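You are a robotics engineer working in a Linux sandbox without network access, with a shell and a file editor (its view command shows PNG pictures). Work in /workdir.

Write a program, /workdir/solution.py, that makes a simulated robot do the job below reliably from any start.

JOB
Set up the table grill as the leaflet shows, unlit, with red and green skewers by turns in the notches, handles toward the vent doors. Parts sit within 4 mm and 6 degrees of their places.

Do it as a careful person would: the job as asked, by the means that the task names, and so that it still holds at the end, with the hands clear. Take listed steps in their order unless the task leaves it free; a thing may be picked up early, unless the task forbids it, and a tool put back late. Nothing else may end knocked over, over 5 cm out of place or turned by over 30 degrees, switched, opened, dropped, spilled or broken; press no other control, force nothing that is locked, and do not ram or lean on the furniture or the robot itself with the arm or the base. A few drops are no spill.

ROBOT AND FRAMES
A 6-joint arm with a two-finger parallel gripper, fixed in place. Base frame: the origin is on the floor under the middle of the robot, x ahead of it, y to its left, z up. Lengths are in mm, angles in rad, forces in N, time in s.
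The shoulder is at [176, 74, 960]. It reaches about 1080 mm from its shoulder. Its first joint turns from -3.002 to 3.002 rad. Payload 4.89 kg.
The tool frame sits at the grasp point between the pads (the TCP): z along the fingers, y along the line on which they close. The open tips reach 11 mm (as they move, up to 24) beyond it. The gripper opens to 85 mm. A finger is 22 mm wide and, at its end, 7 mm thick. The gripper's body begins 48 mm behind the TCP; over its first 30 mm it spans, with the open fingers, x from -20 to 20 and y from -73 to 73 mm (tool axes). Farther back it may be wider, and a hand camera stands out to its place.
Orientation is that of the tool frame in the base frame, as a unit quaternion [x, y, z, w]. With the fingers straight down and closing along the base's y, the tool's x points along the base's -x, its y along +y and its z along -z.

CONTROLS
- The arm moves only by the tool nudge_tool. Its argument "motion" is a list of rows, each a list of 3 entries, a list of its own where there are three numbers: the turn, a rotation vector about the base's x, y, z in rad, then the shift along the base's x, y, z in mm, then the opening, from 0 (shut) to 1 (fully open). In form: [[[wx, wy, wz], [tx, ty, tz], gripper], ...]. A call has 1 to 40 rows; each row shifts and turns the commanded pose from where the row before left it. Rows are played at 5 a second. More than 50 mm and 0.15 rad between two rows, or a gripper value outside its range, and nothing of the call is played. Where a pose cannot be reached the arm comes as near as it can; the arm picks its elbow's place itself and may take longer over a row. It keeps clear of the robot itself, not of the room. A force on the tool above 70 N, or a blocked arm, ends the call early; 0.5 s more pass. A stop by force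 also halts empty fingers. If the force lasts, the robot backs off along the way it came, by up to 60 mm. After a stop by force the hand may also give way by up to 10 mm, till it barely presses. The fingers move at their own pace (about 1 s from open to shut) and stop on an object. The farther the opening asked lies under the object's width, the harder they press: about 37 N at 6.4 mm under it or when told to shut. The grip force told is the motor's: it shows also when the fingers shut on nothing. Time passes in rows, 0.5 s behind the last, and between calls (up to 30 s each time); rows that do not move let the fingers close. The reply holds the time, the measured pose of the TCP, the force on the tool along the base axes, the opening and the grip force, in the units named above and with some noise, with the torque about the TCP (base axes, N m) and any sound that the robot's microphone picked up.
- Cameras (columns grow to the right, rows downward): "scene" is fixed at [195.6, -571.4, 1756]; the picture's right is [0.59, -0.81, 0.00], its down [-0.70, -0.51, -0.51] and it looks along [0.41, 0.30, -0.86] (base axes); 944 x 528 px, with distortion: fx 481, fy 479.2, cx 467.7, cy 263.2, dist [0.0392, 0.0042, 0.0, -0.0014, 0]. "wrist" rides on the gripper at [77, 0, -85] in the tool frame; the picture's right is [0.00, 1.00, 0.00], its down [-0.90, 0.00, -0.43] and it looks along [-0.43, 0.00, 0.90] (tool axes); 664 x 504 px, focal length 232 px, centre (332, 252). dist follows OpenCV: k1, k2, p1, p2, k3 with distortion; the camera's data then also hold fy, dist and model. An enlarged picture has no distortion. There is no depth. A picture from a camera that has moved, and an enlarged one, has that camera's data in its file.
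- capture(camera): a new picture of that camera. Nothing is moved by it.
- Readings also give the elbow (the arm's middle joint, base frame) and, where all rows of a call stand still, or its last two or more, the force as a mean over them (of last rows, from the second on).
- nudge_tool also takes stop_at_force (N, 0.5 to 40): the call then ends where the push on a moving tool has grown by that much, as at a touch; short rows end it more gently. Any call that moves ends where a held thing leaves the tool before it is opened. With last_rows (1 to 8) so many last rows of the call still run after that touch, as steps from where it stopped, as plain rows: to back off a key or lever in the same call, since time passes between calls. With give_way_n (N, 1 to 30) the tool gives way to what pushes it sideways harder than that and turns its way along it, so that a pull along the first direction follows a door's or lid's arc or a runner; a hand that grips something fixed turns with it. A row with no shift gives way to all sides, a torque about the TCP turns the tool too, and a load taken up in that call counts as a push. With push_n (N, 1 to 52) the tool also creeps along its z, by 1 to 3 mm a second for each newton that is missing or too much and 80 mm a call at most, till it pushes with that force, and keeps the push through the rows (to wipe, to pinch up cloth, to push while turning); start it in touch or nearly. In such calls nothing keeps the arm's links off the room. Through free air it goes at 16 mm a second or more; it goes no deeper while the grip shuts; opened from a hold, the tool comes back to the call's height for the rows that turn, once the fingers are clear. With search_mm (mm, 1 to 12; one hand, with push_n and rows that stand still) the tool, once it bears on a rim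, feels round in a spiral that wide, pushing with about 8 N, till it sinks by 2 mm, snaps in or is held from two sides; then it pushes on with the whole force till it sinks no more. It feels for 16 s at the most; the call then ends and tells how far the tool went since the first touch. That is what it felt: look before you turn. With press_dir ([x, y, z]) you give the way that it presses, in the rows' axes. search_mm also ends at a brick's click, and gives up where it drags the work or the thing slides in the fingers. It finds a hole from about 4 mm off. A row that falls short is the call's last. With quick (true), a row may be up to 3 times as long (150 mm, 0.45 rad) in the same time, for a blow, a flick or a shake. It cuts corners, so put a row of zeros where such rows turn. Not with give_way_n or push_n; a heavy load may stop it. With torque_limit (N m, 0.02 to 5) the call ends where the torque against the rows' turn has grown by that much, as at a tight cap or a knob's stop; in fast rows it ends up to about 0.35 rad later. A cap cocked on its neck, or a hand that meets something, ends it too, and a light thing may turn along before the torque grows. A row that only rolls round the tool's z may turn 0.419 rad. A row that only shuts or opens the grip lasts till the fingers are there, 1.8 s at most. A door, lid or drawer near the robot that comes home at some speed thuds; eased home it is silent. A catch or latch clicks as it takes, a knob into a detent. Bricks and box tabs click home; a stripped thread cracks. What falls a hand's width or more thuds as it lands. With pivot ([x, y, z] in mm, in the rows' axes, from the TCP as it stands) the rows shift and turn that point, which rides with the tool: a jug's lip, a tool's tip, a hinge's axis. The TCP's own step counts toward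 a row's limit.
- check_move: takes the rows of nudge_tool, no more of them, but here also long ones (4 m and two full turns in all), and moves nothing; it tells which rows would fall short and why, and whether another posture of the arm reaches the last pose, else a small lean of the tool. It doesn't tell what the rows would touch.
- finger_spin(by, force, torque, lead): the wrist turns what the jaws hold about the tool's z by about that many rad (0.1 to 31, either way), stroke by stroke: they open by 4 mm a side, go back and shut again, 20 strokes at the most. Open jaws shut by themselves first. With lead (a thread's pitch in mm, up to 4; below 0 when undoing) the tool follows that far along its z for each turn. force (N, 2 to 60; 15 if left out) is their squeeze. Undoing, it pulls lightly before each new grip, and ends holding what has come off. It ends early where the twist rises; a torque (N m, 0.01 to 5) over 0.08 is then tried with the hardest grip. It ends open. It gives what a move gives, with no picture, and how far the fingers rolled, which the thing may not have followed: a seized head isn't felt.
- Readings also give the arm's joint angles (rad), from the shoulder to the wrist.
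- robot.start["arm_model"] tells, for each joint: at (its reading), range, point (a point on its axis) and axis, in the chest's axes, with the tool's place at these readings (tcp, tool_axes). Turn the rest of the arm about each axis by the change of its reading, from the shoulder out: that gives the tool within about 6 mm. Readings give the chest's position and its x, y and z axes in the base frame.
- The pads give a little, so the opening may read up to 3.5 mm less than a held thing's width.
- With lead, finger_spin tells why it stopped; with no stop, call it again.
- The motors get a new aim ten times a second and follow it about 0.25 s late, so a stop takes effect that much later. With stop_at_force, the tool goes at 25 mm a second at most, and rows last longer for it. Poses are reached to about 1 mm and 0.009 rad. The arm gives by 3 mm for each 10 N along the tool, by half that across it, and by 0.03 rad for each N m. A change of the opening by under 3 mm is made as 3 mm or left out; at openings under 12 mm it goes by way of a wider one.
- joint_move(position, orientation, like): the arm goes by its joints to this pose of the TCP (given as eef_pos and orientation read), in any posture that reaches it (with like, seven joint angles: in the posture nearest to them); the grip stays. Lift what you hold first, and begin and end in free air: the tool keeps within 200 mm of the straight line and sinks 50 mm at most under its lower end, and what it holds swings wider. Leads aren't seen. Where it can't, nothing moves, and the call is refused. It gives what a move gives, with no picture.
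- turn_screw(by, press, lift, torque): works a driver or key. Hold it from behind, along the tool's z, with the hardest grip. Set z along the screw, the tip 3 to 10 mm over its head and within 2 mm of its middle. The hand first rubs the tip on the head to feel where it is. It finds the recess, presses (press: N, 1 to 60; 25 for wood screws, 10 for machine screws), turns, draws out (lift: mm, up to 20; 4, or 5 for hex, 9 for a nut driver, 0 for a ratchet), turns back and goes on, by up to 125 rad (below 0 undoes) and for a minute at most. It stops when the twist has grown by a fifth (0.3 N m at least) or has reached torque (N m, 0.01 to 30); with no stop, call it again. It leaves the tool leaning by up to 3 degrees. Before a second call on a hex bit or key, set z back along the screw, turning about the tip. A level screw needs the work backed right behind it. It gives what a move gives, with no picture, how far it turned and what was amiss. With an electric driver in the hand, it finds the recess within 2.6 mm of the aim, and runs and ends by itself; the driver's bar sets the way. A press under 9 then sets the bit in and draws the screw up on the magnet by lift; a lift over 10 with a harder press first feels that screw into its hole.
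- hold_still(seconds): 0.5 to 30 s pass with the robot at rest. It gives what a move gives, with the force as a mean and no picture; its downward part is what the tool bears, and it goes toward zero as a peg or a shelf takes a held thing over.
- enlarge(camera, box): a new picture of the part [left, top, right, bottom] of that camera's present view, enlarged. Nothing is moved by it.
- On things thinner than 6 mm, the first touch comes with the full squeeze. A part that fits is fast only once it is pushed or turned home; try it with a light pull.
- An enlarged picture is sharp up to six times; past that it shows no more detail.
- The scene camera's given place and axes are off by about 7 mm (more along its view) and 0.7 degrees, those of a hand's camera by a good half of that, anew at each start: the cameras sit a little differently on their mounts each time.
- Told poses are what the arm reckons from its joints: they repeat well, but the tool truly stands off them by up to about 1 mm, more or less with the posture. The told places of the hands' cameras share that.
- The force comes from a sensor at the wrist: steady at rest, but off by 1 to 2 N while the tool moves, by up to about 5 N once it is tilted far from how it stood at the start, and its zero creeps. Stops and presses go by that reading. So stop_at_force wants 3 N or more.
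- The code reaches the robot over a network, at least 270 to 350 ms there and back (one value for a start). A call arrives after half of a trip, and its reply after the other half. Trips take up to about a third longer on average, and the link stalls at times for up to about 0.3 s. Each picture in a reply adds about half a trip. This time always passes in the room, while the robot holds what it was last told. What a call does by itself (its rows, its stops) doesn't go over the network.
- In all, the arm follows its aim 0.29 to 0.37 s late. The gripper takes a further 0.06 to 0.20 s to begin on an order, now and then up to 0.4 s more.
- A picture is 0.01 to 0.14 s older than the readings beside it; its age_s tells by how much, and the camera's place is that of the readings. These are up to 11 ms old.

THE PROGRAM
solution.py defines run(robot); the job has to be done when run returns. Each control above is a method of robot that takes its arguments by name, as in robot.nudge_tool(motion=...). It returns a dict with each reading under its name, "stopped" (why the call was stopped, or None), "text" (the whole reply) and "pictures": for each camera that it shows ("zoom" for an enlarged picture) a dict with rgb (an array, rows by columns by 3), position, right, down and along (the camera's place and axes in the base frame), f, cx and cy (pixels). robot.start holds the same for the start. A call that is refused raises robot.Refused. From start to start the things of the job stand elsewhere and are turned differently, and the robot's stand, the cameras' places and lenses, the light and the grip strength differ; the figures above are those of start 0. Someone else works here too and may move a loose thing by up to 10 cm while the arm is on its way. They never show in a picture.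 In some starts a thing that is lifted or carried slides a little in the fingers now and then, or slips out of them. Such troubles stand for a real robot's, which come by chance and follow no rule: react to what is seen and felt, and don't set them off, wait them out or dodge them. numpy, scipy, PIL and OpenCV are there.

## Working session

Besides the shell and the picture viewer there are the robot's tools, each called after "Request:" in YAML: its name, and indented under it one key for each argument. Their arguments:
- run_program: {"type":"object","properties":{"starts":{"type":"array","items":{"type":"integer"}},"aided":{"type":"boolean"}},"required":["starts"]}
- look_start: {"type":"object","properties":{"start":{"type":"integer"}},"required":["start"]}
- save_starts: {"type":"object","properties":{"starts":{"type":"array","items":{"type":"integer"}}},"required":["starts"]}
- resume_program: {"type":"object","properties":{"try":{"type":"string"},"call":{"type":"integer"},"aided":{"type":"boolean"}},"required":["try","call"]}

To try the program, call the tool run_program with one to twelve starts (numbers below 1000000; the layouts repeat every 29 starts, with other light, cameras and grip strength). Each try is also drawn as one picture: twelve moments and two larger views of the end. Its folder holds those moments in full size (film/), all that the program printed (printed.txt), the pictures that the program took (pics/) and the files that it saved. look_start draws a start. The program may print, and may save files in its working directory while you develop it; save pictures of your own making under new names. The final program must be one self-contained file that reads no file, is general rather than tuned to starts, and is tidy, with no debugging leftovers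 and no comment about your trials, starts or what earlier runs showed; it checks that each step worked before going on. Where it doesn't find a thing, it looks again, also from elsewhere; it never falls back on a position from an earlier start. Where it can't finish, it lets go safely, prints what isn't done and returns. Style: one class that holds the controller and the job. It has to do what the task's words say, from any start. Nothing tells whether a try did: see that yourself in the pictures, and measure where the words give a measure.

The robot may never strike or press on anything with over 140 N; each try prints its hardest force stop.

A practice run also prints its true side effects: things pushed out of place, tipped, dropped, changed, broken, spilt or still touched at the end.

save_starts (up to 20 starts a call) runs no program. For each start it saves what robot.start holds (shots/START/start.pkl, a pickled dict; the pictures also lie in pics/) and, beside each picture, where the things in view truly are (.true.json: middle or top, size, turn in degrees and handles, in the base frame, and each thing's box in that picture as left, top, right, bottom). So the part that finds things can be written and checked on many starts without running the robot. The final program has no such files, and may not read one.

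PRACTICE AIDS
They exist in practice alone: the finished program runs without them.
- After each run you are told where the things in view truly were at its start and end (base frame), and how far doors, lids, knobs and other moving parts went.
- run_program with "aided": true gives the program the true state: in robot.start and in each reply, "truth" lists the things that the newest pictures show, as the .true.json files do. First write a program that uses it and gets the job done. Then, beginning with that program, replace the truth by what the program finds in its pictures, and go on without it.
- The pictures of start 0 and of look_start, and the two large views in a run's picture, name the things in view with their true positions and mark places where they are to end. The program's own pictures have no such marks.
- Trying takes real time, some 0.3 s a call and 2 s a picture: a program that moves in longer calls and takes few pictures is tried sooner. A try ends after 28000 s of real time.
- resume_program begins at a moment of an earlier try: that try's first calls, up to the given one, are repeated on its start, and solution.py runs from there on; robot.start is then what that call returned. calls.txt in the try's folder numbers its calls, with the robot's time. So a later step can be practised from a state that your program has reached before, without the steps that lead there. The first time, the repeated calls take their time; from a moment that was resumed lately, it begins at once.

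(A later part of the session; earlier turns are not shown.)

View /workdir/tmp/m.png

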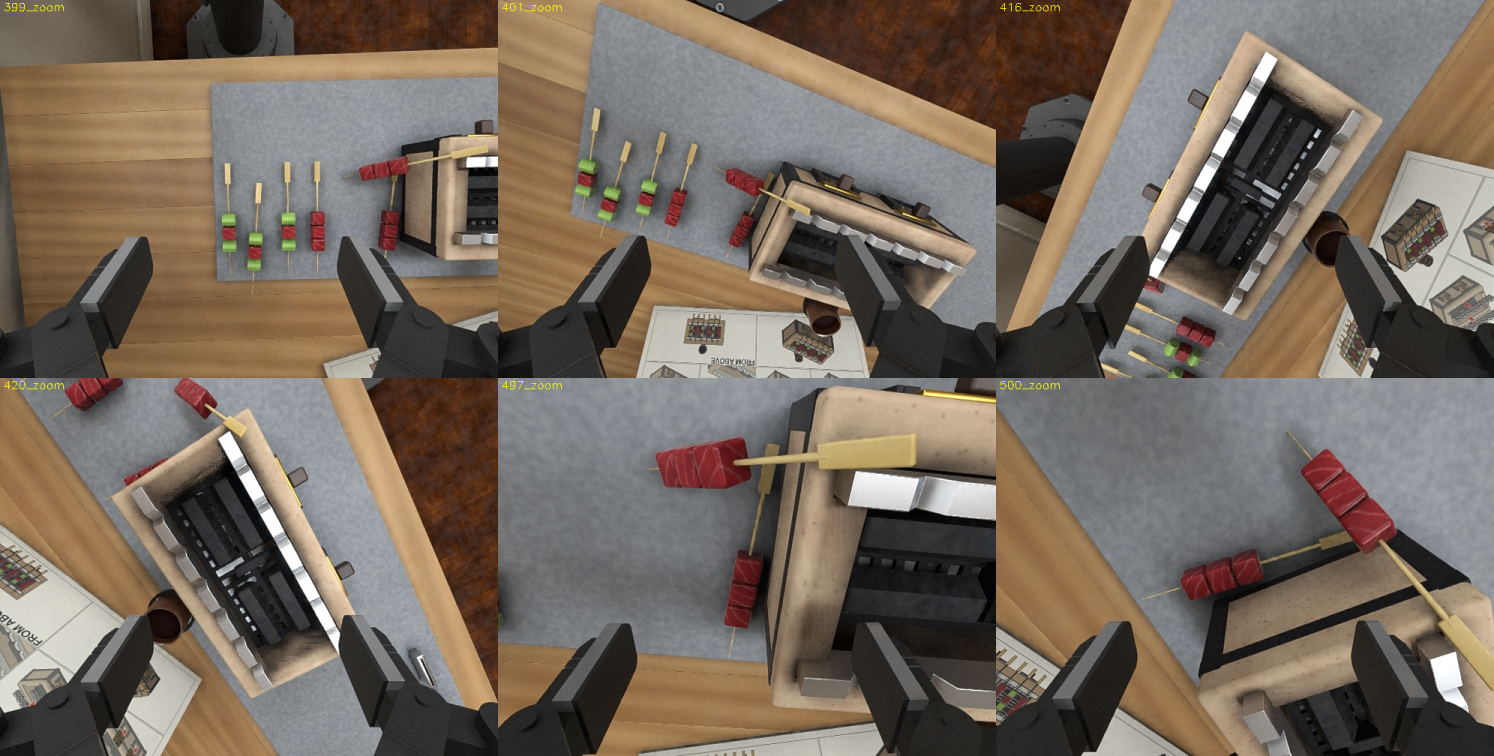

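```bash
cd /workdir && ls && wc -l src/*.py && cat src/a_models.py
```

```text
__pycache__
build.sh
pics
runs
shots
solution.py
src
src_old1
src_r018
src_r022
src_r025
start0
tmp
  523 src/a_models.py
  322 src/b_vision.py
  795 src/c_job.py
   24 src/dev_base.py
 1664 total
"""Sets up the table grill as its leaflet shows.

Every part has a wire model that is found in the hand camera's pictures and fitted to their edges.
Grasps and paths are checked against the fitted models, tight fits are felt home, and each part is
looked at again once it is let go. Lengths are in mm; poses are 4x4 matrices in the base frame.
"""
import functools
import itertools
import re
from types import SimpleNamespace as Record

import cv2
import numpy as np
from numpy.linalg import inv, norm
from scipy.spatial import ConvexHull
from scipy.spatial.transform import Rotation

UP = np.array([0.0, 0.0, 1.0])
SIDES = (-1, 1)


# ---------------------------------------------------------------- poses

def pose(axes=np.eye(3), place=(0, 0, 0)):
    result = np.eye(4)
    result[:3, :3], result[:3, 3] = axes, place
    return result


def shift(x=0.0, y=0.0, z=0.0):
    return pose(place=(x, y, z))


def twist(six):
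    """The pose of a shift (mm) and a rotation vector (rad)."""
    return pose(cv2.Rodrigues(np.array(six[3:], float))[0], six[:3])


def turn(axis, degrees):
    return twist(np.r_[0, 0, 0, np.eye(3)["xyz".index(axis)] * np.radians(degrees)])


def carry(frame, points):
    return np.asarray(points, float) @ frame[:3, :3].T + frame[:3, 3]


def spin(a, b):
    """The rotation vector that turns pose a into pose b."""
    return Rotation.from_matrix(b[:3, :3] @ a[:3, :3].T).as_rotvec()


def apart(a, b):
    """Millimetres and degrees between two poses."""
    cosine = ((a[:3, :3] * b[:3, :3]).sum() - 1) / 2
    return norm(a[:3, 3] - b[:3, 3]), np.degrees(np.arccos(np.clip(cosine, -1, 1)))


def slant(direction):
    """Degrees between a unit vector and the vertical."""
    return np.degrees(np.arccos(np.clip(direction[2], -1, 1)))


def heading(direction):
    return np.degrees(np.arctan2(direction[1], direction[0]))


def unit(vectors):
    return vectors / np.maximum(norm(vectors, axis=-1, keepdims=True), 1e-9)


DOWN = turn("y", 180)


# ---------------------------------------------------------------- convex bodies

def block(x0, x1, y0, y1, z0, z1):
    return np.array(list(itertools.product((x0, x1), (y0, y1), (z0, z1))), float)


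def drum(radius, z0, z1, sides=16):
    angles = np.arange(sides) * 2 * np.pi / sides
    return np.array([(radius * np.cos(a), radius * np.sin(a), z) for z in (z0, z1) for a in angles])


def solid(bodies):
    """The faces of some convex bodies, each given by its corners."""
    faces = [np.unique(ConvexHull(body).equations.round(5) + 0.0, axis=0) for body in bodies]
    return Record(planes=np.vstack(faces), first=np.cumsum([0] + [len(f) for f in faces[:-1]]))


def skin(bodies, step):
    """Points on the surface of some convex bodies."""
    points = []
    for body in bodies:
        for a, b, c in body[ConvexHull(body).simplices]:
            count = int(max(norm(a - b), norm(b - c), norm(c - a)) / step) + 1
            i, j = np.triu_indices(count + 1)
            points.append(a + np.outer(i, b - a) / count + np.outer(count - j, c - a) / count)
    points = np.vstack(points)
    keep = np.unique(np.round(points / (0.6 * step)), axis=0, return_index=True)[1]
    return np.vstack([points[keep], *bodies])


def depths(body, points):
    """How far each point is outside a solid (below 0: inside)."""
    heights = body.planes @ np.vstack([points.T, np.ones(len(points))])
    return np.min([rows.max(0) for rows in np.split(heights, body.first[1:])], axis=0)


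def distance(a, b, into, most):
    """The least distance of model a, which stands at into in b's frame, from b, if it is under most."""
    reach = np.abs(into[:3, :3]) @ a.half + b.half + most
    if (np.abs(carry(into, a.middle) - b.middle) > reach).any():
        return most
    for one, other, frame in ((a, b, into), (b, a, inv(into))):
        points = carry(frame, one.skin)
        near = points[(np.abs(points - other.middle) < other.half + most).all(1)]
        if not len(near):
            break
        most = min(most, depths(other.solid, near).min())
    return most


def hides(body, points, eye, slack):
    """Which of the points a solid, shrunk by slack, hides from the eye."""
    heights = points @ body.planes[:, :3].T + body.planes[:, 3] + slack
    rates = body.planes[:, :3] @ eye + body.planes[:, 3] + slack - heights
    times = -heights / np.where(np.abs(rates) < 1e-9, 1e-9, rates)
    enter = np.maximum.reduceat(np.where(rates <= -1e-9, times, 0), body.first, axis=1)
    leave = np.minimum.reduceat(np.where(rates > -1e-9, times, 1), body.first, axis=1)
    return (np.maximum(enter, 0) < np.minimum(leave, 1)).any(1)


# ---------------------------------------------------------------- wire models
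# An edge point is a row: place, direction, and the radius of the rod whose outline it marks.

def line(a, b, step=5.0, radius=0.0):
    a, b = np.array(a, float), np.array(b, float)
    count = max(2, int(norm(b - a) / step))
    places = a + np.outer((np.arange(count) + 0.75) / (count + 0.5), b - a)
    return np.c_[places, np.tile(unit(b - a), (count, 1)), np.full(count, radius)]


def rod(a, b, radius, step=5.0):
    return np.vstack([line(a, b, step, side * radius) for side in SIDES])


def loop(corners, step=5.0):
    return np.vstack([line(a, b, step) for a, b in zip(corners, np.roll(corners, 1, axis=0))])


def oblong(x0, x1, y0, y1, z, step=5.0):
    return loop([(x0, y0, z), (x1, y0, z), (x1, y1, z), (x0, y1, z)], step)


def cage(x0, x1, y0, y1, z0, z1, step=5.0):
    posts = [line((x, y, z0), (x, y, z1), step) for x in (x0, x1) for y in (y0, y1)]
    return np.vstack([oblong(x0, x1, y0, y1, z0, step), oblong(x0, x1, y0, y1, z1, step), *posts])


def hoop(frame, radius, count=32):
    a = np.arange(count) * 2 * np.pi / count
    outward, along = np.c_[np.cos(a), np.sin(a), 0 * a], np.c_[-np.sin(a), np.cos(a), 0 * a]
    return np.c_[carry(frame, radius * outward), along @ frame[:3, :3].T, 0 * a]


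def patch(colour, xs, ys, zs):
    return [(colour, point) for point in itertools.product(xs, ys, zs)]


def model(edges, bodies, spots=(), rests=(np.eye(4),), twins=(np.eye(4),), span=360, axle=None, skin_step=5.0):
    """rests: the ways it lies on a top; twins: turns that leave it as it is; span: its distinct yaws;
    axle: the axis of a thing that looks much the same from all round."""
    corners = np.vstack(bodies)
    middle = (corners.min(0) + corners.max(0)) / 2
    return Record(edges=np.vstack(edges), bodies=bodies, solid=solid(bodies), skin=skin(bodies, skin_step),
                  corners=corners, middle=middle, half=corners.max(0) - middle,
                  radius=norm(corners - middle, axis=1).max(),
                  colours=[c for c, _ in spots], spots=np.array([p for _, p in spots], float).reshape(-1, 3),
                  rests=rests, twins=twins, span=span, axle=axle)


HALF_TURN = (np.eye(4), turn("z", 180))
RIM = 110.0
MAT_THICKNESS = 8.0
NOTCHES = (-95, -57, -19, 19, 57, 95)


def grill_model():
    """Origin under the middle of the body, x along it, the vent doors toward -y."""
    edges = [hoop(shift(0, 107.4, 85.7), 27.9), hoop(shift(0, 107.4, 85.7), 24.0)]
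    bodies = [block(-135, 135, -77, 77, 0, 28), carry(shift(0, 107.4), drum(22, 61, 65.7))]
    for k in range(12):
        bodies.append(carry(shift(0, 107.4) @ turn("z", 30 * k), block(24.2, 27.5, -7, 7, 78, 85.7)))
    for s in SIDES:
        edges += [line((-110, s * 53.9, RIM), (110, s * 53.9, RIM), 7),
                  line((s * 110.3, -40, RIM), (s * 110.3, 40, RIM), 5)]
        bodies += [block(-135, 135, s * 54, s * 77, 0, RIM), block(s * 124.4, s * 135, -77, 77, 0, RIM),
                   block(s * 110.3, s * 135, -40, 40, 0, RIM), block(s * 110.3, s * 135, -77, 77, 0, 100),
                   block(s * 60 - 32.7, s * 60 + 32.7, -86.4, -76, 22, 26)]
        for z in (91.8, 81.9, 21.8):
            edges += [line((-118, s * 77.6, z), (118, s * 77.6, z), 12),
                      line((s * 135.7, -60, z), (s * 135.7, 60, z), 12)]
        for t in SIDES:
            lip, inner, outer = (s * 60 + t * x for x in (21.0, 29.0, 32.7))
            edges += [line((s * 119.9, t * 77.6, 25), (s * 119.9, t * 77.6, 80), 8),
                      line((s * 135.7, t * 62.2, 25), (s * 135.7, t * 62.2, 80), 8),
                      oblong(s * 110.3, s * 124.2, t * 40, t * 53, RIM, 4)[3:],
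                      line((outer, -86.4, 61.7), (outer, -78, 61.7), 3),
                      line((inner, -82.6, 61.7), (inner, -78, 61.7), 3),
                      line((lip, -82.6, 61.7), (inner, -82.6, 61.7), 3),
                      line((outer, -86.4, 25), (outer, -86.4, 60), 7),
                      line((lip, -86.4, 30), (lip, -86.4, 60), 7)]
            bodies += [block(inner, outer, -86.4, -76, 22, 61.7), block(lip, outer, -86.4, -82.6, 22, 61.7)]
    return model(edges, bodies, skin_step=20)


def rim_model():
    """The grill as it looks from afar."""
    edges = [oblong(-134.6, 134.6, -76.8, 76.8, 108, 10), oblong(-110.3, 110.3, -54, 54, RIM, 10),
             hoop(shift(0, 107.4, 85.7), 27.9, 16)]
    spots = patch("cream", range(-120, 121, 40), (-66, 66), [RIM]) + patch("cream", (-123, 123), (-25, 25), [RIM])
    return model(edges, [block(-134, 134, -76, 76, 0, 107)], spots + patch("dark", (-8, 8), (107, 118), [66]),
                 skin_step=40)


def pan_model():
    bodies = [block(-109, 109, -52, 52, 0, 2), block(-20, 20, -6, 6, 2, 20)]
    for s in SIDES:
        bodies += [block(-109, 109, s * 50.5, s * 52, 0, 22), block(s * 107.5, s * 109, -52, 52, 0, 22)]
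    edges = [oblong(-108.3, 108.3, -51.5, 51.5, 21.8), oblong(-19.6, 19.6, -5.6, 5.6, 19.7, 6)]
    return model(edges, bodies, twins=HALF_TURN, span=180, skin_step=7)


def grate_model():
    edges = [oblong(-5.7, 5.7, -19.8, 19.8, 22.5, 7)]
    for s, (z, step) in itertools.product(SIDES, ((4.7, 9), (0, 14))):
        edges += [line((s * 108.8, -51, z), (s * 108.8, 51, z), step),
                  line((-108, s * 51.8, z), (108, s * 51.8, z), 2 * step)]
    for k, s, t in itertools.product(range(-6, 7), SIDES, SIDES):
        edges.append(line((k * 14.57 + s * 3.1, t * 6, 4.7), (k * 14.57 + s * 3.1, t * 42, 4.7), 18))
    edges.append([(14.57 * (k + 0.5), y, 4.7, 1, 0, 0, 0) for y in (-44, -4, 4, 44) for k in range(-7, 7)])
    spots = patch("dark", range(-90, 91, 45), (-48, 0, 48), [5]) + patch("dark", (-105, 105), (-25, 25), [5])
    return model(edges, [block(-109, 109, -52, 52, 0, 5), block(-6, 6, -20, 20, 5, 23)], spots,
                 twins=HALF_TURN, span=180, skin_step=7)


def log_model():
    body = drum(15.5, -40, 40, 6)[:, [2, 0, 1]]
    edges = [loop(body[:6]), loop(body[6:])] + [line(a, b) for a, b in zip(body[:6], body[6:])]
    spots = patch("dark", (-33, -11, 11, 33), (-11, 11), [7.8]) + patch("dark", (-33, 0, 33), [0], [13.4])
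    twins = [half @ turn("x", 60 * k) for half in HALF_TURN for k in range(6)]
    return model(edges, [body], spots, [shift(z=13.4)], twins, 180, axle=0)


def grounded(bodies, frame):
    """The pose in which some bodies, turned like this, rest on the origin."""
    corners = carry(frame, np.vstack(bodies))
    return shift(*-(corners.min(0) + corners.max(0))[:2] / 2, -corners[:, 2].min()) @ frame


DOOR = [block(-28, 28, -1.5, 1.5, 0, 54), block(-8, 8, -21.5, -1.5, 39.7, 52)]
ON_KNOB, ON_BACK = (grounded(DOOR, turn("x", degrees)) for degrees in (62, -90))


def door_model():
    """Origin in the middle of the plate's lower edge, the knob toward -y."""
    edges = [cage(-27.9, 27.9, -1.3, 1.3, 0.1, 53.8, 4), cage(-7.4, 7.4, -21, -1.5, 40, 51.8, 5)]
    for x, y in itertools.product((-12, 0, 12), (-1.5, 1.5)):
        edges.append(loop([(x - 2.4, y, 11), (x + 2.4, y, 11), (x + 2.4, y, 27.8), (x - 2.4, y, 27.8)], 5))
    spots = patch("brass", (-21, 21), (-1.5, 1.5), (6, 20, 34, 48)) + patch("brass", (-8, 8), [1.5], (35, 47))
    spots += patch("knob", (-4, 4), [-21.5], (43, 49)) + patch("knob", (-4, 4), (-9, -17), [52])
    leaning = [turn("x", degrees) for degrees in (52, 73, 90, 103, -68)]
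    leaning += [turn("y", side * degrees) @ turn("x", 90) for side in SIDES for degrees in (30, 48)]
    return model(edges, DOOR, spots, [ON_KNOB, ON_BACK, np.eye(4), *(grounded(DOOR, lean) for lean in leaning)],
                 skin_step=4)


def rail_model():
    ends = [-124] + [x + s * 6.7 for x in NOTCHES for s in SIDES] + [124]
    edges = [oblong(a, b, -6, 6, 22, 4) for a, b in zip(ends[::2], ends[1::2])]
    edges += [oblong(-124, 124, -6, 6, 0, 16)] + [line((x, y, 0), (x, y, 22)) for x in (-124, 124) for y in (-6, 6)]
    edges += [line((x, y, 13), (x + s * 6.7, y, 22)) for x in NOTCHES for s in SIDES for y in (-6, 6)]
    bodies = [block(-124, 124, -6, 6, 0, 13)] + [block(a, b, -6, 6, 0, 22) for a, b in zip(ends[::2], ends[1::2])]
    rests = [grounded(bodies, turn("x", degrees)) for degrees in (0, 90, 180, -90)]
    return model(edges, bodies, rests=rests, twins=HALF_TURN, span=180)


def notch_model():
    """What tells a rail's top from its underside."""
    edges = [line((x + s * 6.7, -5, 22), (x + s * 6.7, 5, 22), 2) for x in NOTCHES for s in SIDES]
    return model(edges, [block(-124, 124, -6, 6, 0, 22)], skin_step=200)


def pot_model():
    edges = [hoop(shift(z=52), 20.2), hoop(shift(z=51.5), 22.4, 16), hoop(shift(z=2.5), 22.1, 24),
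             rod((0, 0, 4), (0, 0, 50), 22.5, 4)]
    spots = [("brown", p) for p in drum(21.3, 52, 52, 8)[:8]] + [("brown", p) for p in drum(22.5, 22, 40, 8)]
    return model(edges, [drum(22.8, 0, 52)], spots, [np.eye(4), shift(0, 6, -2) @ turn("x", 16)],
                 [turn("z", a) for a in range(0, 360, 15)], axle=2)


def skewer_model(colour):
    """Origin in the middle of the food, the tip toward +y."""
    edges = [oblong(-4.35, 4.35, -113.6, -81.3, 0.7, 3), rod((0, -80, 0), (0, -33, 0), 1.4),
             rod((0, 34, 0), (0, 60, 0), 0.7)]
    bodies = [block(-4.35, 4.35, -113.6, -81.3, -1.2, 1.2), block(-0.7, 0.7, -82, 71, -0.7, 0.7)]
    spots = patch("wood", [0], (-108, -98, -88), [1.2])
    for y, tint in ((-21.6, colour), (0, "red"), (21.6, colour)):
        if tint == "red":
            edges.append(cage(-10.2, 10.2, y - 10.2, y + 10.2, -9.3, 9.3))
            bodies.append(block(-10.3, 10.3, y - 10.3, y + 10.3, -9.6, 9.6))
        else:
            edges += [hoop(shift(x, y) @ turn("y", 90), 9.6, 12) for x in (-10.7, 10.7)]
            edges.append(rod((-10, y, 0), (10, y, 0), 9.8))
            bodies.append(carry(shift(y=y) @ turn("y", 90), drum(9.8, -10.8, 10.8, 8)))
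        spots += patch(tint, (-5, 5), (y - 4, y + 4), [9.6])
    return model(edges, bodies, spots, [shift(z=10)], (np.eye(4), turn("y", 180)), axle=1)


def mat_model():
    """The heat board with its two slotted stands for the doors."""
    edges, bodies = [oblong(-440, 440, -165, 165, -1, 30)], [block(-440, 440, -165, 165, -MAT_THICKNESS, 0)]
    for x in (-385, -295):
        edges.append(oblong(x - 32.5, x + 32.5, -131.2, -120.8, 22, 8))
        bodies += [block(x - 33, x + 33, -126 + s * 2, -126 + s * 5.5, 0, 22) for s in SIDES]
    spots = patch("grey", range(-425, 426, 85), (-155, 155), [0]) + patch("wood", (-455, 455), (-100, 0, 100), [-8])
    shape = model(edges, bodies, spots, skin_step=200)
    shape.skin = skin(bodies[1:], 6)
    return shape


def leaflet_model():
    """Origin in the middle of the sheet's lower edge."""
    sheet = turn("x", -38)
    corners = carry(sheet, [(-210, 0, 297), (-210, 0, 0), (210, 0, 0), (210, 0, 297)])
    edges = [line(corners[1], corners[2], 10)] + [line(carry(sheet, (x, 0, 0)), carry(sheet, (x, 0, 70)))
                                                  for x in (-210, 210)]
    spots = [("white", p) for p in carry(sheet, [(x, 0, 16) for x in range(-190, 191, 38)])]
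    spots += patch("wood", range(-190, 191, 76), [-12], [0])
    return model(edges, [np.vstack([corners, [(-210, 200, 0), (210, 200, 0)]])], spots,
                 [shift(z=-MAT_THICKNESS)], skin_step=200)


MODELS = {"grill": grill_model(), "rim": rim_model(), "mat": mat_model(), "leaflet": leaflet_model(),
          "fire grate": grate_model(), "ash pan": pan_model(), "rail": rail_model(), "notches": notch_model(),
          "green skewer": skewer_model("green"), "red skewer": skewer_model("red"),
          "log": log_model(), "vent door": door_model(), "glaze pot": pot_model()}


# ---------------------------------------------------------------- the hand

FULL_OPENING = 85.0
CAMERA = shift(77, 0, -85) @ turn("y", -25.5) @ turn("z", 90)


def tip_reach(width):
    """How far the finger tips stand beyond the TCP at this opening."""
    return np.sqrt(57.5 ** 2 - (width / 2 - 5.5) ** 2) - 33.0


def link(a, b, radius, half_depth):
    """A finger link between two pivots (y, z) of the tool frame."""
    ends = drum(radius, -half_depth, half_depth, 8)[:, [2, 0, 1]]
    return np.vstack([ends + (0, *a), ends + (0, *b)])


@functools.lru_cache(maxsize=None)
def hand_model(width):
    y, tip = width / 2, tip_reach(width)
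    swing = 0.8 * (1 - width / FULL_OPENING)
    knuckle = (30.6 + 31.7 * np.cos(swing - 0.12), -83.5 + 31.7 * np.sin(swing - 0.12))
    elbow, root = (y + 24.3, tip - 50.5), (y + 7.5, tip - 44.5)
    finger = [np.vstack([block(-11, 11, y, y + 6.7, tip - 37.5, tip - 3), block(-8, 8, y, y + 6.7, tip - 3, tip)]),
              np.vstack([block(-7.5, 7.5, y, y + 11.5, tip - 6, tip - 7),
                         block(-7.5, 7.5, y, y + 13.5, tip - 12, tip - 43)]),
              link(root, elbow, 6.3, 13.5), link(elbow, knuckle, 6.3, 13.5), link(root, (13.2, -77.5), 6.5, 19.5)]
    fingers = [body * (1, s, 1) for body in finger for s in SIDES]
    palm = [np.vstack([block(-19, 19, -22, 22, -48, -49), block(-19, 19, -42, 42, -75, -100)]),
            drum(39, -200, -100), block(-56, -33, -22, 22, -122, -82), block(38, 76, -6, 6, -126, -100),
            carry(CAMERA, block(-16, 16, -16, 16, -29, 1))]
    points = np.vstack([skin(fingers[:4], 4), skin(fingers[4:], 7), skin(palm, 12)])
    middle = (points.min(0) + points.max(0)) / 2
    return Record(bodies=fingers + palm[:1], cover=solid(fingers + palm[:1]), solid=solid(fingers + palm),
                  skin=points, corners=np.vstack(fingers + palm), middle=middle, half=points.max(0) - middle)


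# ---------------------------------------------------------------- the arm

UPPER_ARM, FOREARM, SIDESTEP, WRIST_LINK, HAND_LENGTH, WRIST_RADIUS = 425.0, 392.0, 134.0, 100.0, 242.0, 62.0


def posture(tool, shoulder, swing=(-2.9, 2.9)):
    """The elbow's bend, the wrist's roll and the wrist joints' places at a pose; None if it is out of reach."""
    x, y, z = tool[:3, :3].T
    wrist = tool[:3, 3] - HAND_LENGTH * z - shoulder
    radius = np.hypot(*wrist[:2])
    if radius < 2 * SIDESTEP:
        return None
    pan = np.arctan2(wrist[1], wrist[0]) - np.arcsin(SIDESTEP / radius)
    ahead, aside = np.array([np.cos(pan), np.sin(pan), 0]), np.array([-np.sin(pan), np.cos(pan), 0])
    axis = ahead * z[2] - UP * (ahead @ z)
    axis /= max(np.sqrt(axis @ axis), 1e-9)
    joint = wrist + WRIST_LINK * axis
    cosine = ((joint @ ahead) ** 2 + joint[2] ** 2 - UPPER_ARM ** 2 - FOREARM ** 2) / (2 * UPPER_ARM * FOREARM)
    bend, roll = np.arccos(min(max(cosine, -1), 1)), np.arctan2(-axis @ y, axis @ x)
    if not 0.28 < bend < 2.68 or abs(roll) > 2.88 or abs(aside @ z) > 0.85 or not swing[0] < pan < swing[1]:
        return None
    return Record(bend=bend, roll=roll, joints=shoulder + np.array([wrist, joint, joint - SIDESTEP * aside]))


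def crossings(start, goal):
    """Ways between two poses on which a level thing stays level, the shorter turn first."""
    x, y, z, w = Rotation.from_matrix(goal[:3, :3] @ start[:3, :3].T).as_quat()
    yaw = (np.degrees(2 * np.arctan2(z, w)) + 180) % 360 - 180
    tilt, step = spin(start, turn("z", -yaw) @ goal), goal[:3, 3] - start[:3, 3]
    for timing, degrees in itertools.product((1, 3, 1 / 3), (yaw, yaw - np.copysign(360, yaw))):
        count = int(max(norm(step) / 40, (abs(degrees) + np.degrees(norm(tilt))) / 7.5) * max(timing, 1 / timing)) + 2
        shares = [(t ** max(1, 1 / timing), t ** max(1, timing)) for t in np.linspace(0, 1, count)]
        yield [pose((turn("z", degrees * turned) @ twist(np.r_[0, 0, 0, tilt * turned]) @ start)[:3, :3],
                    start[:3, 3] + moved * step) for moved, turned in shares]


def raised(frame, height):
    return shift(z=height) @ frame


# ---------------------------------------------------------------- grips and seats

def pinches(width, centres, yaws=(0, 180), leans=(0,), reaches=(5,), rolls=(0,), best_lean=0, cost=0.0, gentle=False,
            feel=0.0, axes=np.eye(4)):
    """Tool poses in a part's frame, the tips so far past a centre, and up to feel deeper if nothing is in the way.
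    A rolled grip turns the part as it shuts."""
    grips = []
    for (rank, centre), yaw, lean, reach, roll in itertools.product(enumerate(centres), yaws, leans, reaches, rolls):
        frame = axes @ shift(*centre) @ turn("z", yaw) @ turn("y", lean)
        hand = DOWN @ shift(z=reach - tip_reach(width))
        price = cost + 0.3 * rank + 0.03 * abs(lean - best_lean) + 0.15 * (reaches[0] - reach) + 0.1 * abs(roll)
        grips.append(Record(taken=frame @ turn("x", roll) @ hand, held=frame @ hand, width=width, gentle=gentle,
                            feel=feel, cost=price))
    return grips


def knob_grips(leans):
    return [grip for s in SIDES for grip in pinches(16, [(0, -15.5, 46)], [s * 90], [-s * lean for lean in leans],
                                                    (6, 4, 2), best_lean=-s * 32)]


def edge_grips(width, axes):
    """Grips across a door's plate, from its back."""
    return [grip for s, (reaches, extras) in itertools.product(SIDES, (((8, 5.5), {}), ((3,), {"cost": 1.5, "feel": 3})))
            for grip in pinches(width, [(0, 0, z) for z in (42, 32, 37, 47, 24, 14)], [s * 90],
                                [s * lean for lean in (15, 25, 35, 45, 60, 75, 90, 110)], reaches, best_lean=s * 30,
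                                axes=axes, **extras)]


LEANS = (0, -10, 10, -20, 20, -30, 30, -40, 40)
ROLLS = (0, -8, 8, -14, 14, -20, 20)
SKEWER_GRIPS = pinches(9, [(0, -95, 0), (0, -102, 0)], (90, -90), (*LEANS, -50, 50), (5, 3.5), gentle=True)
GRIPS = {
    "ash pan": (pinches(12, [(0, 0, 12)], (0, 180), LEANS, (6.5, 4.5, 2.5))
                + pinches(40, [(0, 0, 12)], (90, -90), LEANS, (6.5, 4.5, 2.5), cost=1.0)),
    "fire grate": (pinches(12, [(0, 0, 15)], (90, -90), LEANS, (6.5, 4.5, 2.5))
                   + pinches(40, [(0, 0, 15)], (0, 180), LEANS, (6.5, 4.5, 2.5), cost=1.0)),
    "log": (pinches(31, [(0, 0, 0), (-12, 0, 0), (12, 0, 0)], (0, 180), LEANS[:7], (8.5,))
            + pinches(80, [(0, 0, 0)], (90, -90), LEANS, cost=2.0)),
    "vent door": knob_grips((12, 20, 28, 35, 42, 50, 58)),
    "rail": pinches(12, [(x, 0, 16) for x in (0, -38, 38)], (0, 180), LEANS[:5], (4.5, 2.5), ROLLS),
    "glaze pot": pinches(46, [(0, 0, 40)], range(0, 360, 30), LEANS[:5], (14, 8)),
    "red skewer": SKEWER_GRIPS, "green skewer": SKEWER_GRIPS}
UPTURNED_RAIL_GRIPS = pinches(12, [(x, 0, -6) for x in (0, -38, 38)], (0, 180), LEANS[:5], (4.5, 2.5), ROLLS,
                              axes=turn("x", 180))
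TOPPLED_RAIL_GRIPS = [grip for s in SIDES for grip in pinches(
    22, [(x, -11 * s, 0) for x in (-38, 38)], (0, 180), LEANS[:5], (2.5, 1, -0.5), ROLLS, axes=turn("x", -90 * s))]
SQUARE_KNOB_GRIPS = knob_grips((75, 90))
QUARTERS = [shift(z=27) @ turn("y", degrees) @ shift(z=-27) for degrees in (0, 90, 180, 270)]
EDGE_GRIPS = [edge_grips(width, axes) for width, axes in zip((56, 54, 56, 54), QUARTERS)]
LOG_NIPS = [grip for roll in (0, -7, 7, -14, 14, -21, 21) for width, above in ((24, 6), (21, 9)) for grip in pinches(
    width, [(0, 0, 0)], reaches=(-above,), cost=0.05 * abs(roll) + 0.2 * above, axes=turn("x", roll))]


PUSHER = 4


def sweeps(skewer):
    """Paths of the narrow fingers that swing a skewer's handle round, each with the skewer's pose after it."""
    for side, degrees, yaw, lean in itertools.product(SIDES, (25, 35, 45), (0, 180), LEANS[:5]):
        beside = shift(-side * 20, -97, -5.5) @ turn("z", yaw) @ turn("y", lean) @ DOWN @ shift(z=-tip_reach(PUSHER))
        path = [skewer.frame @ turn("z", side * a) @ beside for a in np.linspace(0, degrees + 3, 6)]
        yield Record(path=path, landed=skewer.frame @ turn("z", side * degrees), cost=0.02 * (abs(lean) + degrees))


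def pushes(thing, ground):
    """Straight paths of the narrow fingers that push a thing along a top, each with its pose after it."""
    shape = thing.shape
    x, y, _ = carry(thing.frame, shape.middle)
    floor = carry(thing.frame, shape.corners)[:, 2].min()
    for z, course, yaw in itertools.product({floor, max(floor, ground)}, range(0, 360, 20), (0, 90, 180, 270)):
        way = turn("z", course)[:3, 0]
        tools = [shift(*(x, y, z + 4) - back * way) @ turn("z", course + yaw) @ DOWN @ shift(z=-tip_reach(PUSHER))
                 for back in np.arange(shape.radius + 24, 0, -3)]
        free = list(itertools.takewhile(
            lambda tool: distance(hand_model(PUSHER), shape, inv(thing.frame) @ tool, 5) > 4, tools))
        for length in (16, 26) if 0 < len(free) < len(tools) else ():
            path = [shift(*a * way) @ free[-1] for a in np.linspace(0, length + 5, 6)]
            yield Record(path=path, landed=shift(*length * way) @ thing.frame, cost=0.02 * length + (yaw % 180 == 0))


def stage(kind, seat, mouth, tight=False, standoff=0.0, lifts=(0,), margins=(5, 3, 2)):
    """A part's seat in the grill. Its fit begins so far above it, it comes down at a standoff in y,
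    and it may be let go at one of the lifts, the fingers opening by one of the margins."""
    return Record(kind=kind, seat=seat, mouth=mouth, tight=tight, standoff=standoff, lifts=lifts, margins=margins)


BASE = [stage("ash pan", shift(z=28), 82, True, lifts=(0, 2.5, 5)),
        stage("fire grate", shift(z=50), 60, True, lifts=(0, 2.5, 5))]
FUEL = [stage("log", shift(x, y, 68.5), 55, lifts=(11,), margins=(0.6,))
        for y in (20.3, -20.3) for x in (-58, 58)]
TRIM = [*[stage("vent door", shift(x, -80.2, 25.5) @ turn("x", 1), 36.5, True, -10) for x in (-60, 60)],
        *[stage("rail", shift(0, y, 100), 10, True) for y in (46.5, -46.5)],
        stage("glaze pot", shift(0, 107.4, 65.7), 20, True, 6),
        *[stage(("red skewer", "green skewer")[k % 2], shift(x, 0, 115), 14) for k, x in enumerate(NOTCHES)]]
STEPS = BASE + FUEL + TRIM
```

```bash
cd /workdir && cat src/b_vision.py
```

```text
# ---------------------------------------------------------------- pictures

def make_view(picture, mount=np.eye(4), width=None):
    """A picture with its camera; a hand camera's comes with its mount's error and the jaws' opening."""
    rgb, f = np.ascontiguousarray(picture["rgb"], np.uint8), float(picture["f"])
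    centre = np.array([picture["cx"], picture["cy"]], float) - 0.5
    if picture.get("dist") is not None:
        lens, plain = ([[f, 0, centre[0]], [0, fy, centre[1]], [0, 0, 1]] for fy in (picture.get("fy", f), f))
        rgb = cv2.undistort(rgb, np.array(lens), np.array(picture["dist"], float), None, np.array(plain))
    left, _, right = np.linalg.svd(np.c_[picture["right"], picture["down"], picture["along"]])
    told = pose(left @ right, picture["position"])
    image = cv2.GaussianBlur(255 * (rgb / np.float32(255)) ** 0.7, (0, 0), 0.8)
    slopes = [cv2.Sobel(image, cv2.CV_32F, dx, 1 - dx, scale=1 / 8) for dx in (1, 0)]
    grain = float(np.median(norm(slopes[0][::3, ::3], axis=2)))
    view = Record(rgb=rgb, image=image, slopes=slopes, grain=grain, f=f, centre=centre, told=told,
                  camera=told @ mount, tool=None if width is None else told @ inv(CAMERA), width=width, tints=None)
    view.free = free_pixels(view)
    return view


def project(view, points):
    local = carry(inv(view.camera), points)
    return view.f * local[..., :2] / np.maximum(local[..., 2:], 1.0) + view.centre


def blank(mask, view, bodies, frame):
    for body in bodies:
        outline = cv2.convexHull(np.clip(project(view, carry(frame, body)), -2e4, 2e4).astype(np.int32))
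        cv2.fillConvexPoly(mask, outline, 0)


def free_pixels(view):
    """Where the hand is not in the picture."""
    mask = np.ones(view.rgb.shape[:2], np.uint8)
    if view.tool is not None:
        blank(mask, view, hand_model(round(view.width)).bodies, view.tool)
    return cv2.erode(mask, np.ones((9, 9)), borderValue=0, borderType=cv2.BORDER_CONSTANT)


def tints(view):
    """For each colour that a model names, where the picture shows it."""
    if view.tints is None:
        r, g, b = np.moveaxis(cv2.GaussianBlur(view.rgb.astype(np.float32), (0, 0), 1.0) + 4, 2, 0)
        light = (r + g + b) / 3
        usual = np.percentile(light[::4, ::4], 70)
        plain = (np.abs(r / g - 1) < 0.17) & (np.abs(b / g - 1) < 0.2)
        masks = {"red": (r > 1.7 * g) & (b > 0.7 * g), "green": (g > 1.05 * r) & (g > 1.35 * b),
                 "brown": (r > 1.1 * g) & (r > 1.14 * b) & (light < 0.8 * usual),
                 "knob": (r > 1.03 * b) & (b > 0.68 * g) & (light < 0.9 * usual),
                 "brass": (b < 0.5 * g) & (r < 1.6 * g) & (r > g),
                 "wood": (r > 1.03 * g) & (r < 1.6 * g) & (b < 0.82 * g) & (b > 0.35 * g),
                 "cream": (r > 1.03 * g) & (r < 1.35 * g) & (b < 0.95 * g) & (b > 0.66 * g) & (light > usual),
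                 "dark": (light < 0.6 * usual) & (r < 1.35 * g), "grey": plain & (light > 0.4 * usual),
                 "white": plain & (light > usual)}
        view.tints = {name: mask.astype(np.uint8) for name, mask in masks.items()}
    return view.tints


def sample(image, pixels):
    pixels = pixels.astype(np.float32)
    return cv2.remap(image, pixels[..., 0], pixels[..., 1], cv2.INTER_LINEAR, borderMode=cv2.BORDER_REPLICATE)


def in_sight(view, points, covers):
    """Which points the picture shows; covers are (solid, pose, slack)."""
    pixels = project(view, points)
    size = np.array(view.rgb.shape[1::-1])
    seen = (pixels > 5).all(1) & (pixels < size - 6).all(1)
    if view.tool is not None:
        covers = [*covers, (hand_model(round(view.width)).cover, view.tool, -1.2)]
    for body, frame, slack in covers:
        if seen.any():
            back = inv(frame)
            seen[seen] = ~hides(body, carry(back, points[seen]), carry(back, view.camera[:3, 3]), slack)
    return seen


def outline(edges, frame, eye):
    """Places and directions of a model's edge points as the eye sees them."""
    points, along = carry(frame, edges[:, :3]), edges[:, 3:6] @ frame[:3, :3].T
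    across = np.cross(along, unit(eye - points))
    return points + edges[:, 6:] * unit(across), along, norm(across, axis=1) > 0.3


def match(view, edges, frame, covers, reach):
    """For each edge point in sight, the likeliest edge of the picture within reach (mm) across it."""
    points, along, usable = outline(edges, frame, view.camera[:3, 3])
    usable[usable] = in_sight(view, points[usable], covers)
    if usable.sum() < 3:
        return None
    points, along = points[usable], along[usable]
    pixels = project(view, points)
    along = unit(project(view, points + along) - pixels)
    normal = along[:, ::-1] * (1, -1)
    scale = carry(inv(view.camera), points)[:, 2] / view.f
    span = np.maximum(reach / scale, 2.0)
    step = max(0.5, span.max() / 24)
    offsets = step * np.arange(-int(span.max() / step) - 2, int(span.max() / step) + 3)
    across = lengthwise = 0
    for slide in (-2, 0, 2):
        grid = pixels[:, None] + offsets[:, None] * normal[:, None] + slide * along[:, None]
        dx, dy = sample(view.slopes[0], grid), sample(view.slopes[1], grid)
        across = across + (dx * normal[:, None, :1] + dy * normal[:, None, 1:]) / 3
        lengthwise = lengthwise + (dx * along[:, None, :1] + dy * along[:, None, 1:]) / 3
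    slope = norm(across, axis=2)
    clean = np.clip((slope - 1.5 * norm(lengthwise, axis=2) - 1.5 * view.grain) / (4 + 2 * view.grain), 0, None)
    peaks = (slope[:, 1:-1] >= slope[:, 2:]) & (slope[:, 1:-1] >= slope[:, :-2])
    merit = peaks * clean[:, 1:-1] ** 0.4 * np.exp(-(offsets[1:-1] / span[:, None]) ** 2)
    rows, best = np.arange(len(points)), merit.argmax(1) + 1
    before, top, after = (slope[rows, best + k] for k in (-1, 0, 1))
    found = offsets[best] + step * np.clip((before - after) / np.minimum(2 * (before + after - 2 * top), -1e-6), -1, 1)
    return Record(view=view, points=carry(inv(frame), points), normal=normal, scale=scale, offset=found,
                  pixels=pixels + found[:, None] * normal, trust=np.minimum(clean[rows, best], 1) * (merit.max(1) > 0))


def misfit(found, frame, reach):
    """Points, their misses (mm), each miss's gradient by the point's place, and robust weights."""
    view, points = found.view, carry(frame, found.points)
    miss = ((project(view, points) - found.pixels) * found.normal).sum(1) * found.scale
    local = carry(inv(view.camera), points)
    slope = np.c_[found.normal, -(found.normal * local[:, :2]).sum(1) / local[:, 2]] @ view.camera[:3, :3].T
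    noise = np.hypot(0.2, 0.4 * found.scale)
    weight = found.trust / (1 + (miss / np.maximum(reach / 3, noise)) ** 2) / noise ** 2
    return points, miss, slope, weight * min(1.0, 40 / len(miss))


def jacobian(points, slope, frame):
    """How the misses change with a twist of the points about this frame's axes."""
    return np.c_[slope @ frame[:3, :3], np.cross(points - frame[:3, 3], slope) @ frame[:3, :3]]


def firmness(spread):
    """The prior of a twist that is known to within so many mm and degrees."""
    return np.diag(1 / np.r_[spread[:3], np.radians(spread[3:])] ** 2)


def refine(shape, start, views, covers, spread, reaches=(4, 2.5, 1.5, 1), axes=None):
    """Fits a model to the pictures; spread is the doubt in its start pose, about the frame axes."""
    if axes is None:
        axes = shift(*carry(start, shape.middle))
    prior, change, frame = firmness(spread), np.zeros(6), start
    for reach in reaches:
        found = [match(view, shape.edges, frame, [(shape.solid, frame, 0.6), *covers], reach) for view in views]
        for _ in range(3):
            normal, gradient = prior.copy(), prior @ change
            for item in filter(None, found):
                points, miss, slope, weight = misfit(item, frame, reach)
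                rows = jacobian(points, slope, pose(axes[:3, :3], carry(axes, change[:3])))
                normal += rows.T @ (rows * weight[:, None])
                gradient += rows.T @ (weight * miss)
            change = change - np.linalg.solve(normal, gradient)
            frame = axes @ twist(change) @ inv(axes) @ start
    return frame


def agreement(shape, frame, views, covers):
    """0 to 1: how well the pictures show the model at this pose, by its edges and its colours."""
    covers = [(shape.solid, frame, 0.6), *covers]
    hits, tinted = [], []
    for view in views:
        found = match(view, shape.edges, frame, covers, 1.0)
        if found is not None:
            hits += list(found.trust * np.exp(-(found.offset / np.hypot(1.0, 0.8 / found.scale)) ** 2))
        if len(shape.spots):
            spots = carry(frame, shape.spots)
            pixels = project(view, spots).round().astype(int)
            tinted += [tints(view)[shape.colours[i]][pixels[i, 1], pixels[i, 0]]
                       for i in np.flatnonzero(in_sight(view, spots, covers))]
    edge_share = sum(hits) / (len(hits) + 10)
    return edge_share * (0.4 + 0.6 * np.mean(tinted)) if tinted else edge_share


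# ---------------------------------------------------------------- searching a top

BINS = 12
LATTICE = np.array(list(itertools.product(np.linspace(-0.8, 0.8, 5), repeat=3)))


def make_chart(views, ground, area, cell=2.5, masked=(), margin=135):
    """The pictures laid on the level planes over an area (x0, x1, y0, y1) of the ground frame."""
    rim = int(margin / cell)
    size = np.array([(area[1] - area[0]) / cell, (area[3] - area[2]) / cell], int) + 1
    masks = [view.free.copy() for view in views]
    for mask, view in zip(masks, views):
        for bodies, frame in masked:
            blank(mask, view, bodies, frame)
    return Record(views=views, masks=masks, ground=ground, cell=cell, size=size, rim=rim, layers={},
                  corner=np.array(area[::2], float))


def layer(chart, height):
    """Maps (0 to 255) of the edges by direction and of the colours, for things at this height."""
    if height not in chart.layers:
        size = tuple(int(n) for n in chart.size + 2 * chart.rim)
        fine, cell = (2 * size[0], 2 * size[1]), chart.cell / 2
        origin = chart.corner - chart.rim * chart.cell - cell / 2
        grid = np.array([[cell, 0, origin[0]], [0, cell, origin[1]], [0, 0, height], [0, 0, 1]])
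        maps, count = {}, np.full(size[::-1], 0.02, np.float32)
        for view, mask in zip(chart.views, chart.masks):
            lens = np.array([[view.f, 0, view.centre[0]], [0, view.f, view.centre[1]], [0, 0, 1]])
            warp = lens @ (inv(view.camera) @ chart.ground @ grid)[:3]
            lay = functools.partial(cv2.warpPerspective, M=warp, dsize=fine,
                                    flags=cv2.INTER_LINEAR | cv2.WARP_INVERSE_MAP)
            shrink = functools.partial(cv2.resize, dsize=size, interpolation=cv2.INTER_AREA)
            pixels = cell * view.f / max(view.camera[2, 3] - chart.ground[2, 3] - height, 50)
            image = lay(cv2.GaussianBlur(view.image, (0, 0), max(0.3, 0.45 * pixels)))
            dx, dy = (cv2.Sobel(image, cv2.CV_32F, k, 1 - k, scale=1 / 8) for k in (1, 0))
            xx, xy, yy = (cv2.transform(a * b, np.ones((1, 3))) for a, b in ((dx, dx), (dx, dy), (dy, dy)))
            strength = np.clip(np.sqrt(xx + yy) / (7 * min(1, pixels) ** 0.7) - 0.3, 0, 1)
            angle = np.arctan2(2 * xy, xx - yy) / 2
            valid = shrink(lay(mask).astype(np.float32))
            count += valid
            for k in range(BINS):
                off = np.abs((angle - np.float32((k / BINS - 0.5) * np.pi)) % np.float32(np.pi) - np.float32(np.pi / 2))
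                answer = cv2.dilate(strength * np.clip(1.6 - off * 4, 0, 1), np.ones((3, 3)))
                maps[k] = maps.get(k, 0) + valid * shrink(answer)
            for name, tint in tints(view).items():
                maps[name] = maps.get(name, 0) + valid * shrink(lay(tint).astype(np.float32))
        chart.layers[height] = {key: cv2.convertScaleAbs((total + 0.005) / count, alpha=255)
                                for key, total in maps.items()}
    return chart.layers[height]


def template(shape, rest):
    """The level edges and the coloured spots of a resting model that show from above."""
    def shown(points, slack):
        eyes = [carry(inv(rest), (300 * x, 300 * y, 2000)) for x in SIDES for y in SIDES]
        return ~np.any([hides(shape.solid, carry(inv(rest), points), eye, slack) for eye in eyes], axis=0)
    points, along, usable = outline(shape.edges, rest, 1e5 * UP)
    keep = np.flatnonzero(usable & (np.abs(along[:, 2]) < 0.7) & shown(points, 0.6))
    keep = keep[np.linspace(0, len(keep) - 1, min(len(keep), 72)).astype(int)]
    spots = carry(rest, shape.spots)
    lit = np.flatnonzero(shown(spots, 2)) if len(spots) else []
    return points[keep], np.arctan2(along[keep, 0], -along[keep, 1]), spots[lit], [shape.colours[i] for i in lit]


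def sweep(shape, chart, count, floors=(0,), variants=1, taken=()):
    """The likeliest free places of a model that rests on one of the floors, with some variants of each."""
    width, height = chart.size
    step = np.clip(np.degrees(2 * chart.cell / shape.radius), 2, 10)
    guesses = []
    for floor, rest in itertools.product(floors, shape.rests):
        rest = shift(z=floor) @ rest
        rest = shift(*-carry(rest, shape.middle)[:2]) @ rest
        points, normals, spots, colours = template(shape, rest)
        places = np.vstack([points, spots])
        layers = [layer(chart, 8 * round((z - 4) / 8) + 4) for z in places[:, 2]]
        for yaw in np.arange(0, shape.span, step):
            cells = np.clip(np.round(carry(turn("z", yaw), places)[:, :2] / chart.cell).astype(int) + chart.rim,
                            0, 2 * chart.rim)
            keys = [*np.round((normals + np.radians(yaw)) * BINS / np.pi).astype(int) % BINS, *colours]
            totals = np.zeros((2, height, width), np.uint16)
            for index, ((i, j), key, maps) in enumerate(zip(cells, keys, layers)):
                totals[int(index >= len(points))] += maps[key][j:j + height, i:i + width]
            score = totals[0] / np.float32(255 * len(points))
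            if colours:
                score *= 0.3 + totals[1] * np.float32(0.7 / 255 / len(colours))
            peaks = np.flatnonzero((score >= cv2.dilate(score, np.ones((5, 5)))) & (score > 0.5 * score.max()))
            for peak in peaks[np.argsort(-score.flat[peaks])[:3 * count + 6]]:
                place = chart.corner + chart.cell * np.array([peak % width, peak // width])
                guesses.append((score.flat[peak], place, yaw, rest))
    groups = []
    for score, place, yaw, rest in sorted(guesses, key=lambda guess: -guess[0])[:1500]:
        guess = Record(shape=shape, score=score, frame=chart.ground @ shift(*place) @ turn("z", yaw) @ rest)
        group = next((group for group in groups if overlap(guess, group[0], 14)), None)
        if group is None:
            if len(groups) == count:
                break
            if not any(overlap(guess, thing) for thing in taken):
                groups.append([guess])
        elif len(group) < variants and all(mm > 7 or degrees > 10 for mm, degrees in
                                           (offset(shape, guess.frame, other.frame) for other in group)):
            group.append(guess)
    return [guess for group in groups for guess in group]


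def nearest_twin(shape, frame, other):
    """The pose that puts the model where frame does and is turned the least from other."""
    return max((frame @ twin for twin in shape.twins), key=lambda t: (t[:3, :3] * other[:3, :3]).sum())


def offset(shape, frame, other):
    """Millimetres and degrees by which a model at one pose is off another."""
    twin = nearest_twin(shape, frame, other)
    degrees = apart(twin, other)[1]
    if shape.axle is not None:
        degrees = np.degrees(np.arccos(np.clip(twin[:3, shape.axle] @ other[:3, shape.axle], -1, 1)))
    return norm(carry(twin, shape.middle) - carry(other, shape.middle)), degrees


def overlap(a, b, margin=0.0):
    """Whether two things that were seen would have to share their room, or two doors their plate."""
    margin += 4 * (a.shape is b.shape is MODELS["vent door"])
    into = inv(b.frame) @ a.frame
    if norm(carry(into, a.shape.middle) - b.shape.middle) > a.shape.radius + b.shape.radius + margin:
        return False
    inside = np.abs(carry(into, a.shape.middle + a.shape.half * LATTICE) - b.shape.middle) < b.shape.half + margin
    around = np.abs(carry(inv(into), b.shape.middle + b.shape.half * LATTICE) - a.shape.middle) < a.shape.half + margin
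    return max(inside.all(1).mean(), around.all(1).mean()) > 0.12


def calibrate(views, grill, mount, reaches):
    """Fits the level grill's pose and the hand camera's mount together."""
    shape = MODELS["grill"]
    prior = np.zeros((12, 12))
    prior[:6, :6], prior[6:, 6:] = firmness([50, 50, 50, 1e-4, 1e-4, 20]), firmness([6, 6, 6, 0.6, 0.6, 0.6])
    for reach in reaches:
        found = [match(view, shape.edges, grill, [(shape.solid, grill, 0.6)], reach) for view in views]
        for _ in range(4):
            normal, gradient = prior.copy(), prior @ np.r_[np.zeros(6), mount[:3, 3], spin(np.eye(4), mount)]
            for item in filter(None, found):
                points, miss, slope, weight = misfit(item, grill, reach)
                rows = np.c_[jacobian(points, slope, grill), -jacobian(points, slope, item.view.camera)]
                normal += rows.T @ (rows * weight[:, None])
                gradient += rows.T @ (weight * miss)
            change = -np.linalg.solve(normal, gradient)
            grill, mount = grill @ twist(change[:6]), mount @ twist(change[6:])
            for view in views:
                view.camera = view.told @ mount
    return grill, mount
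```

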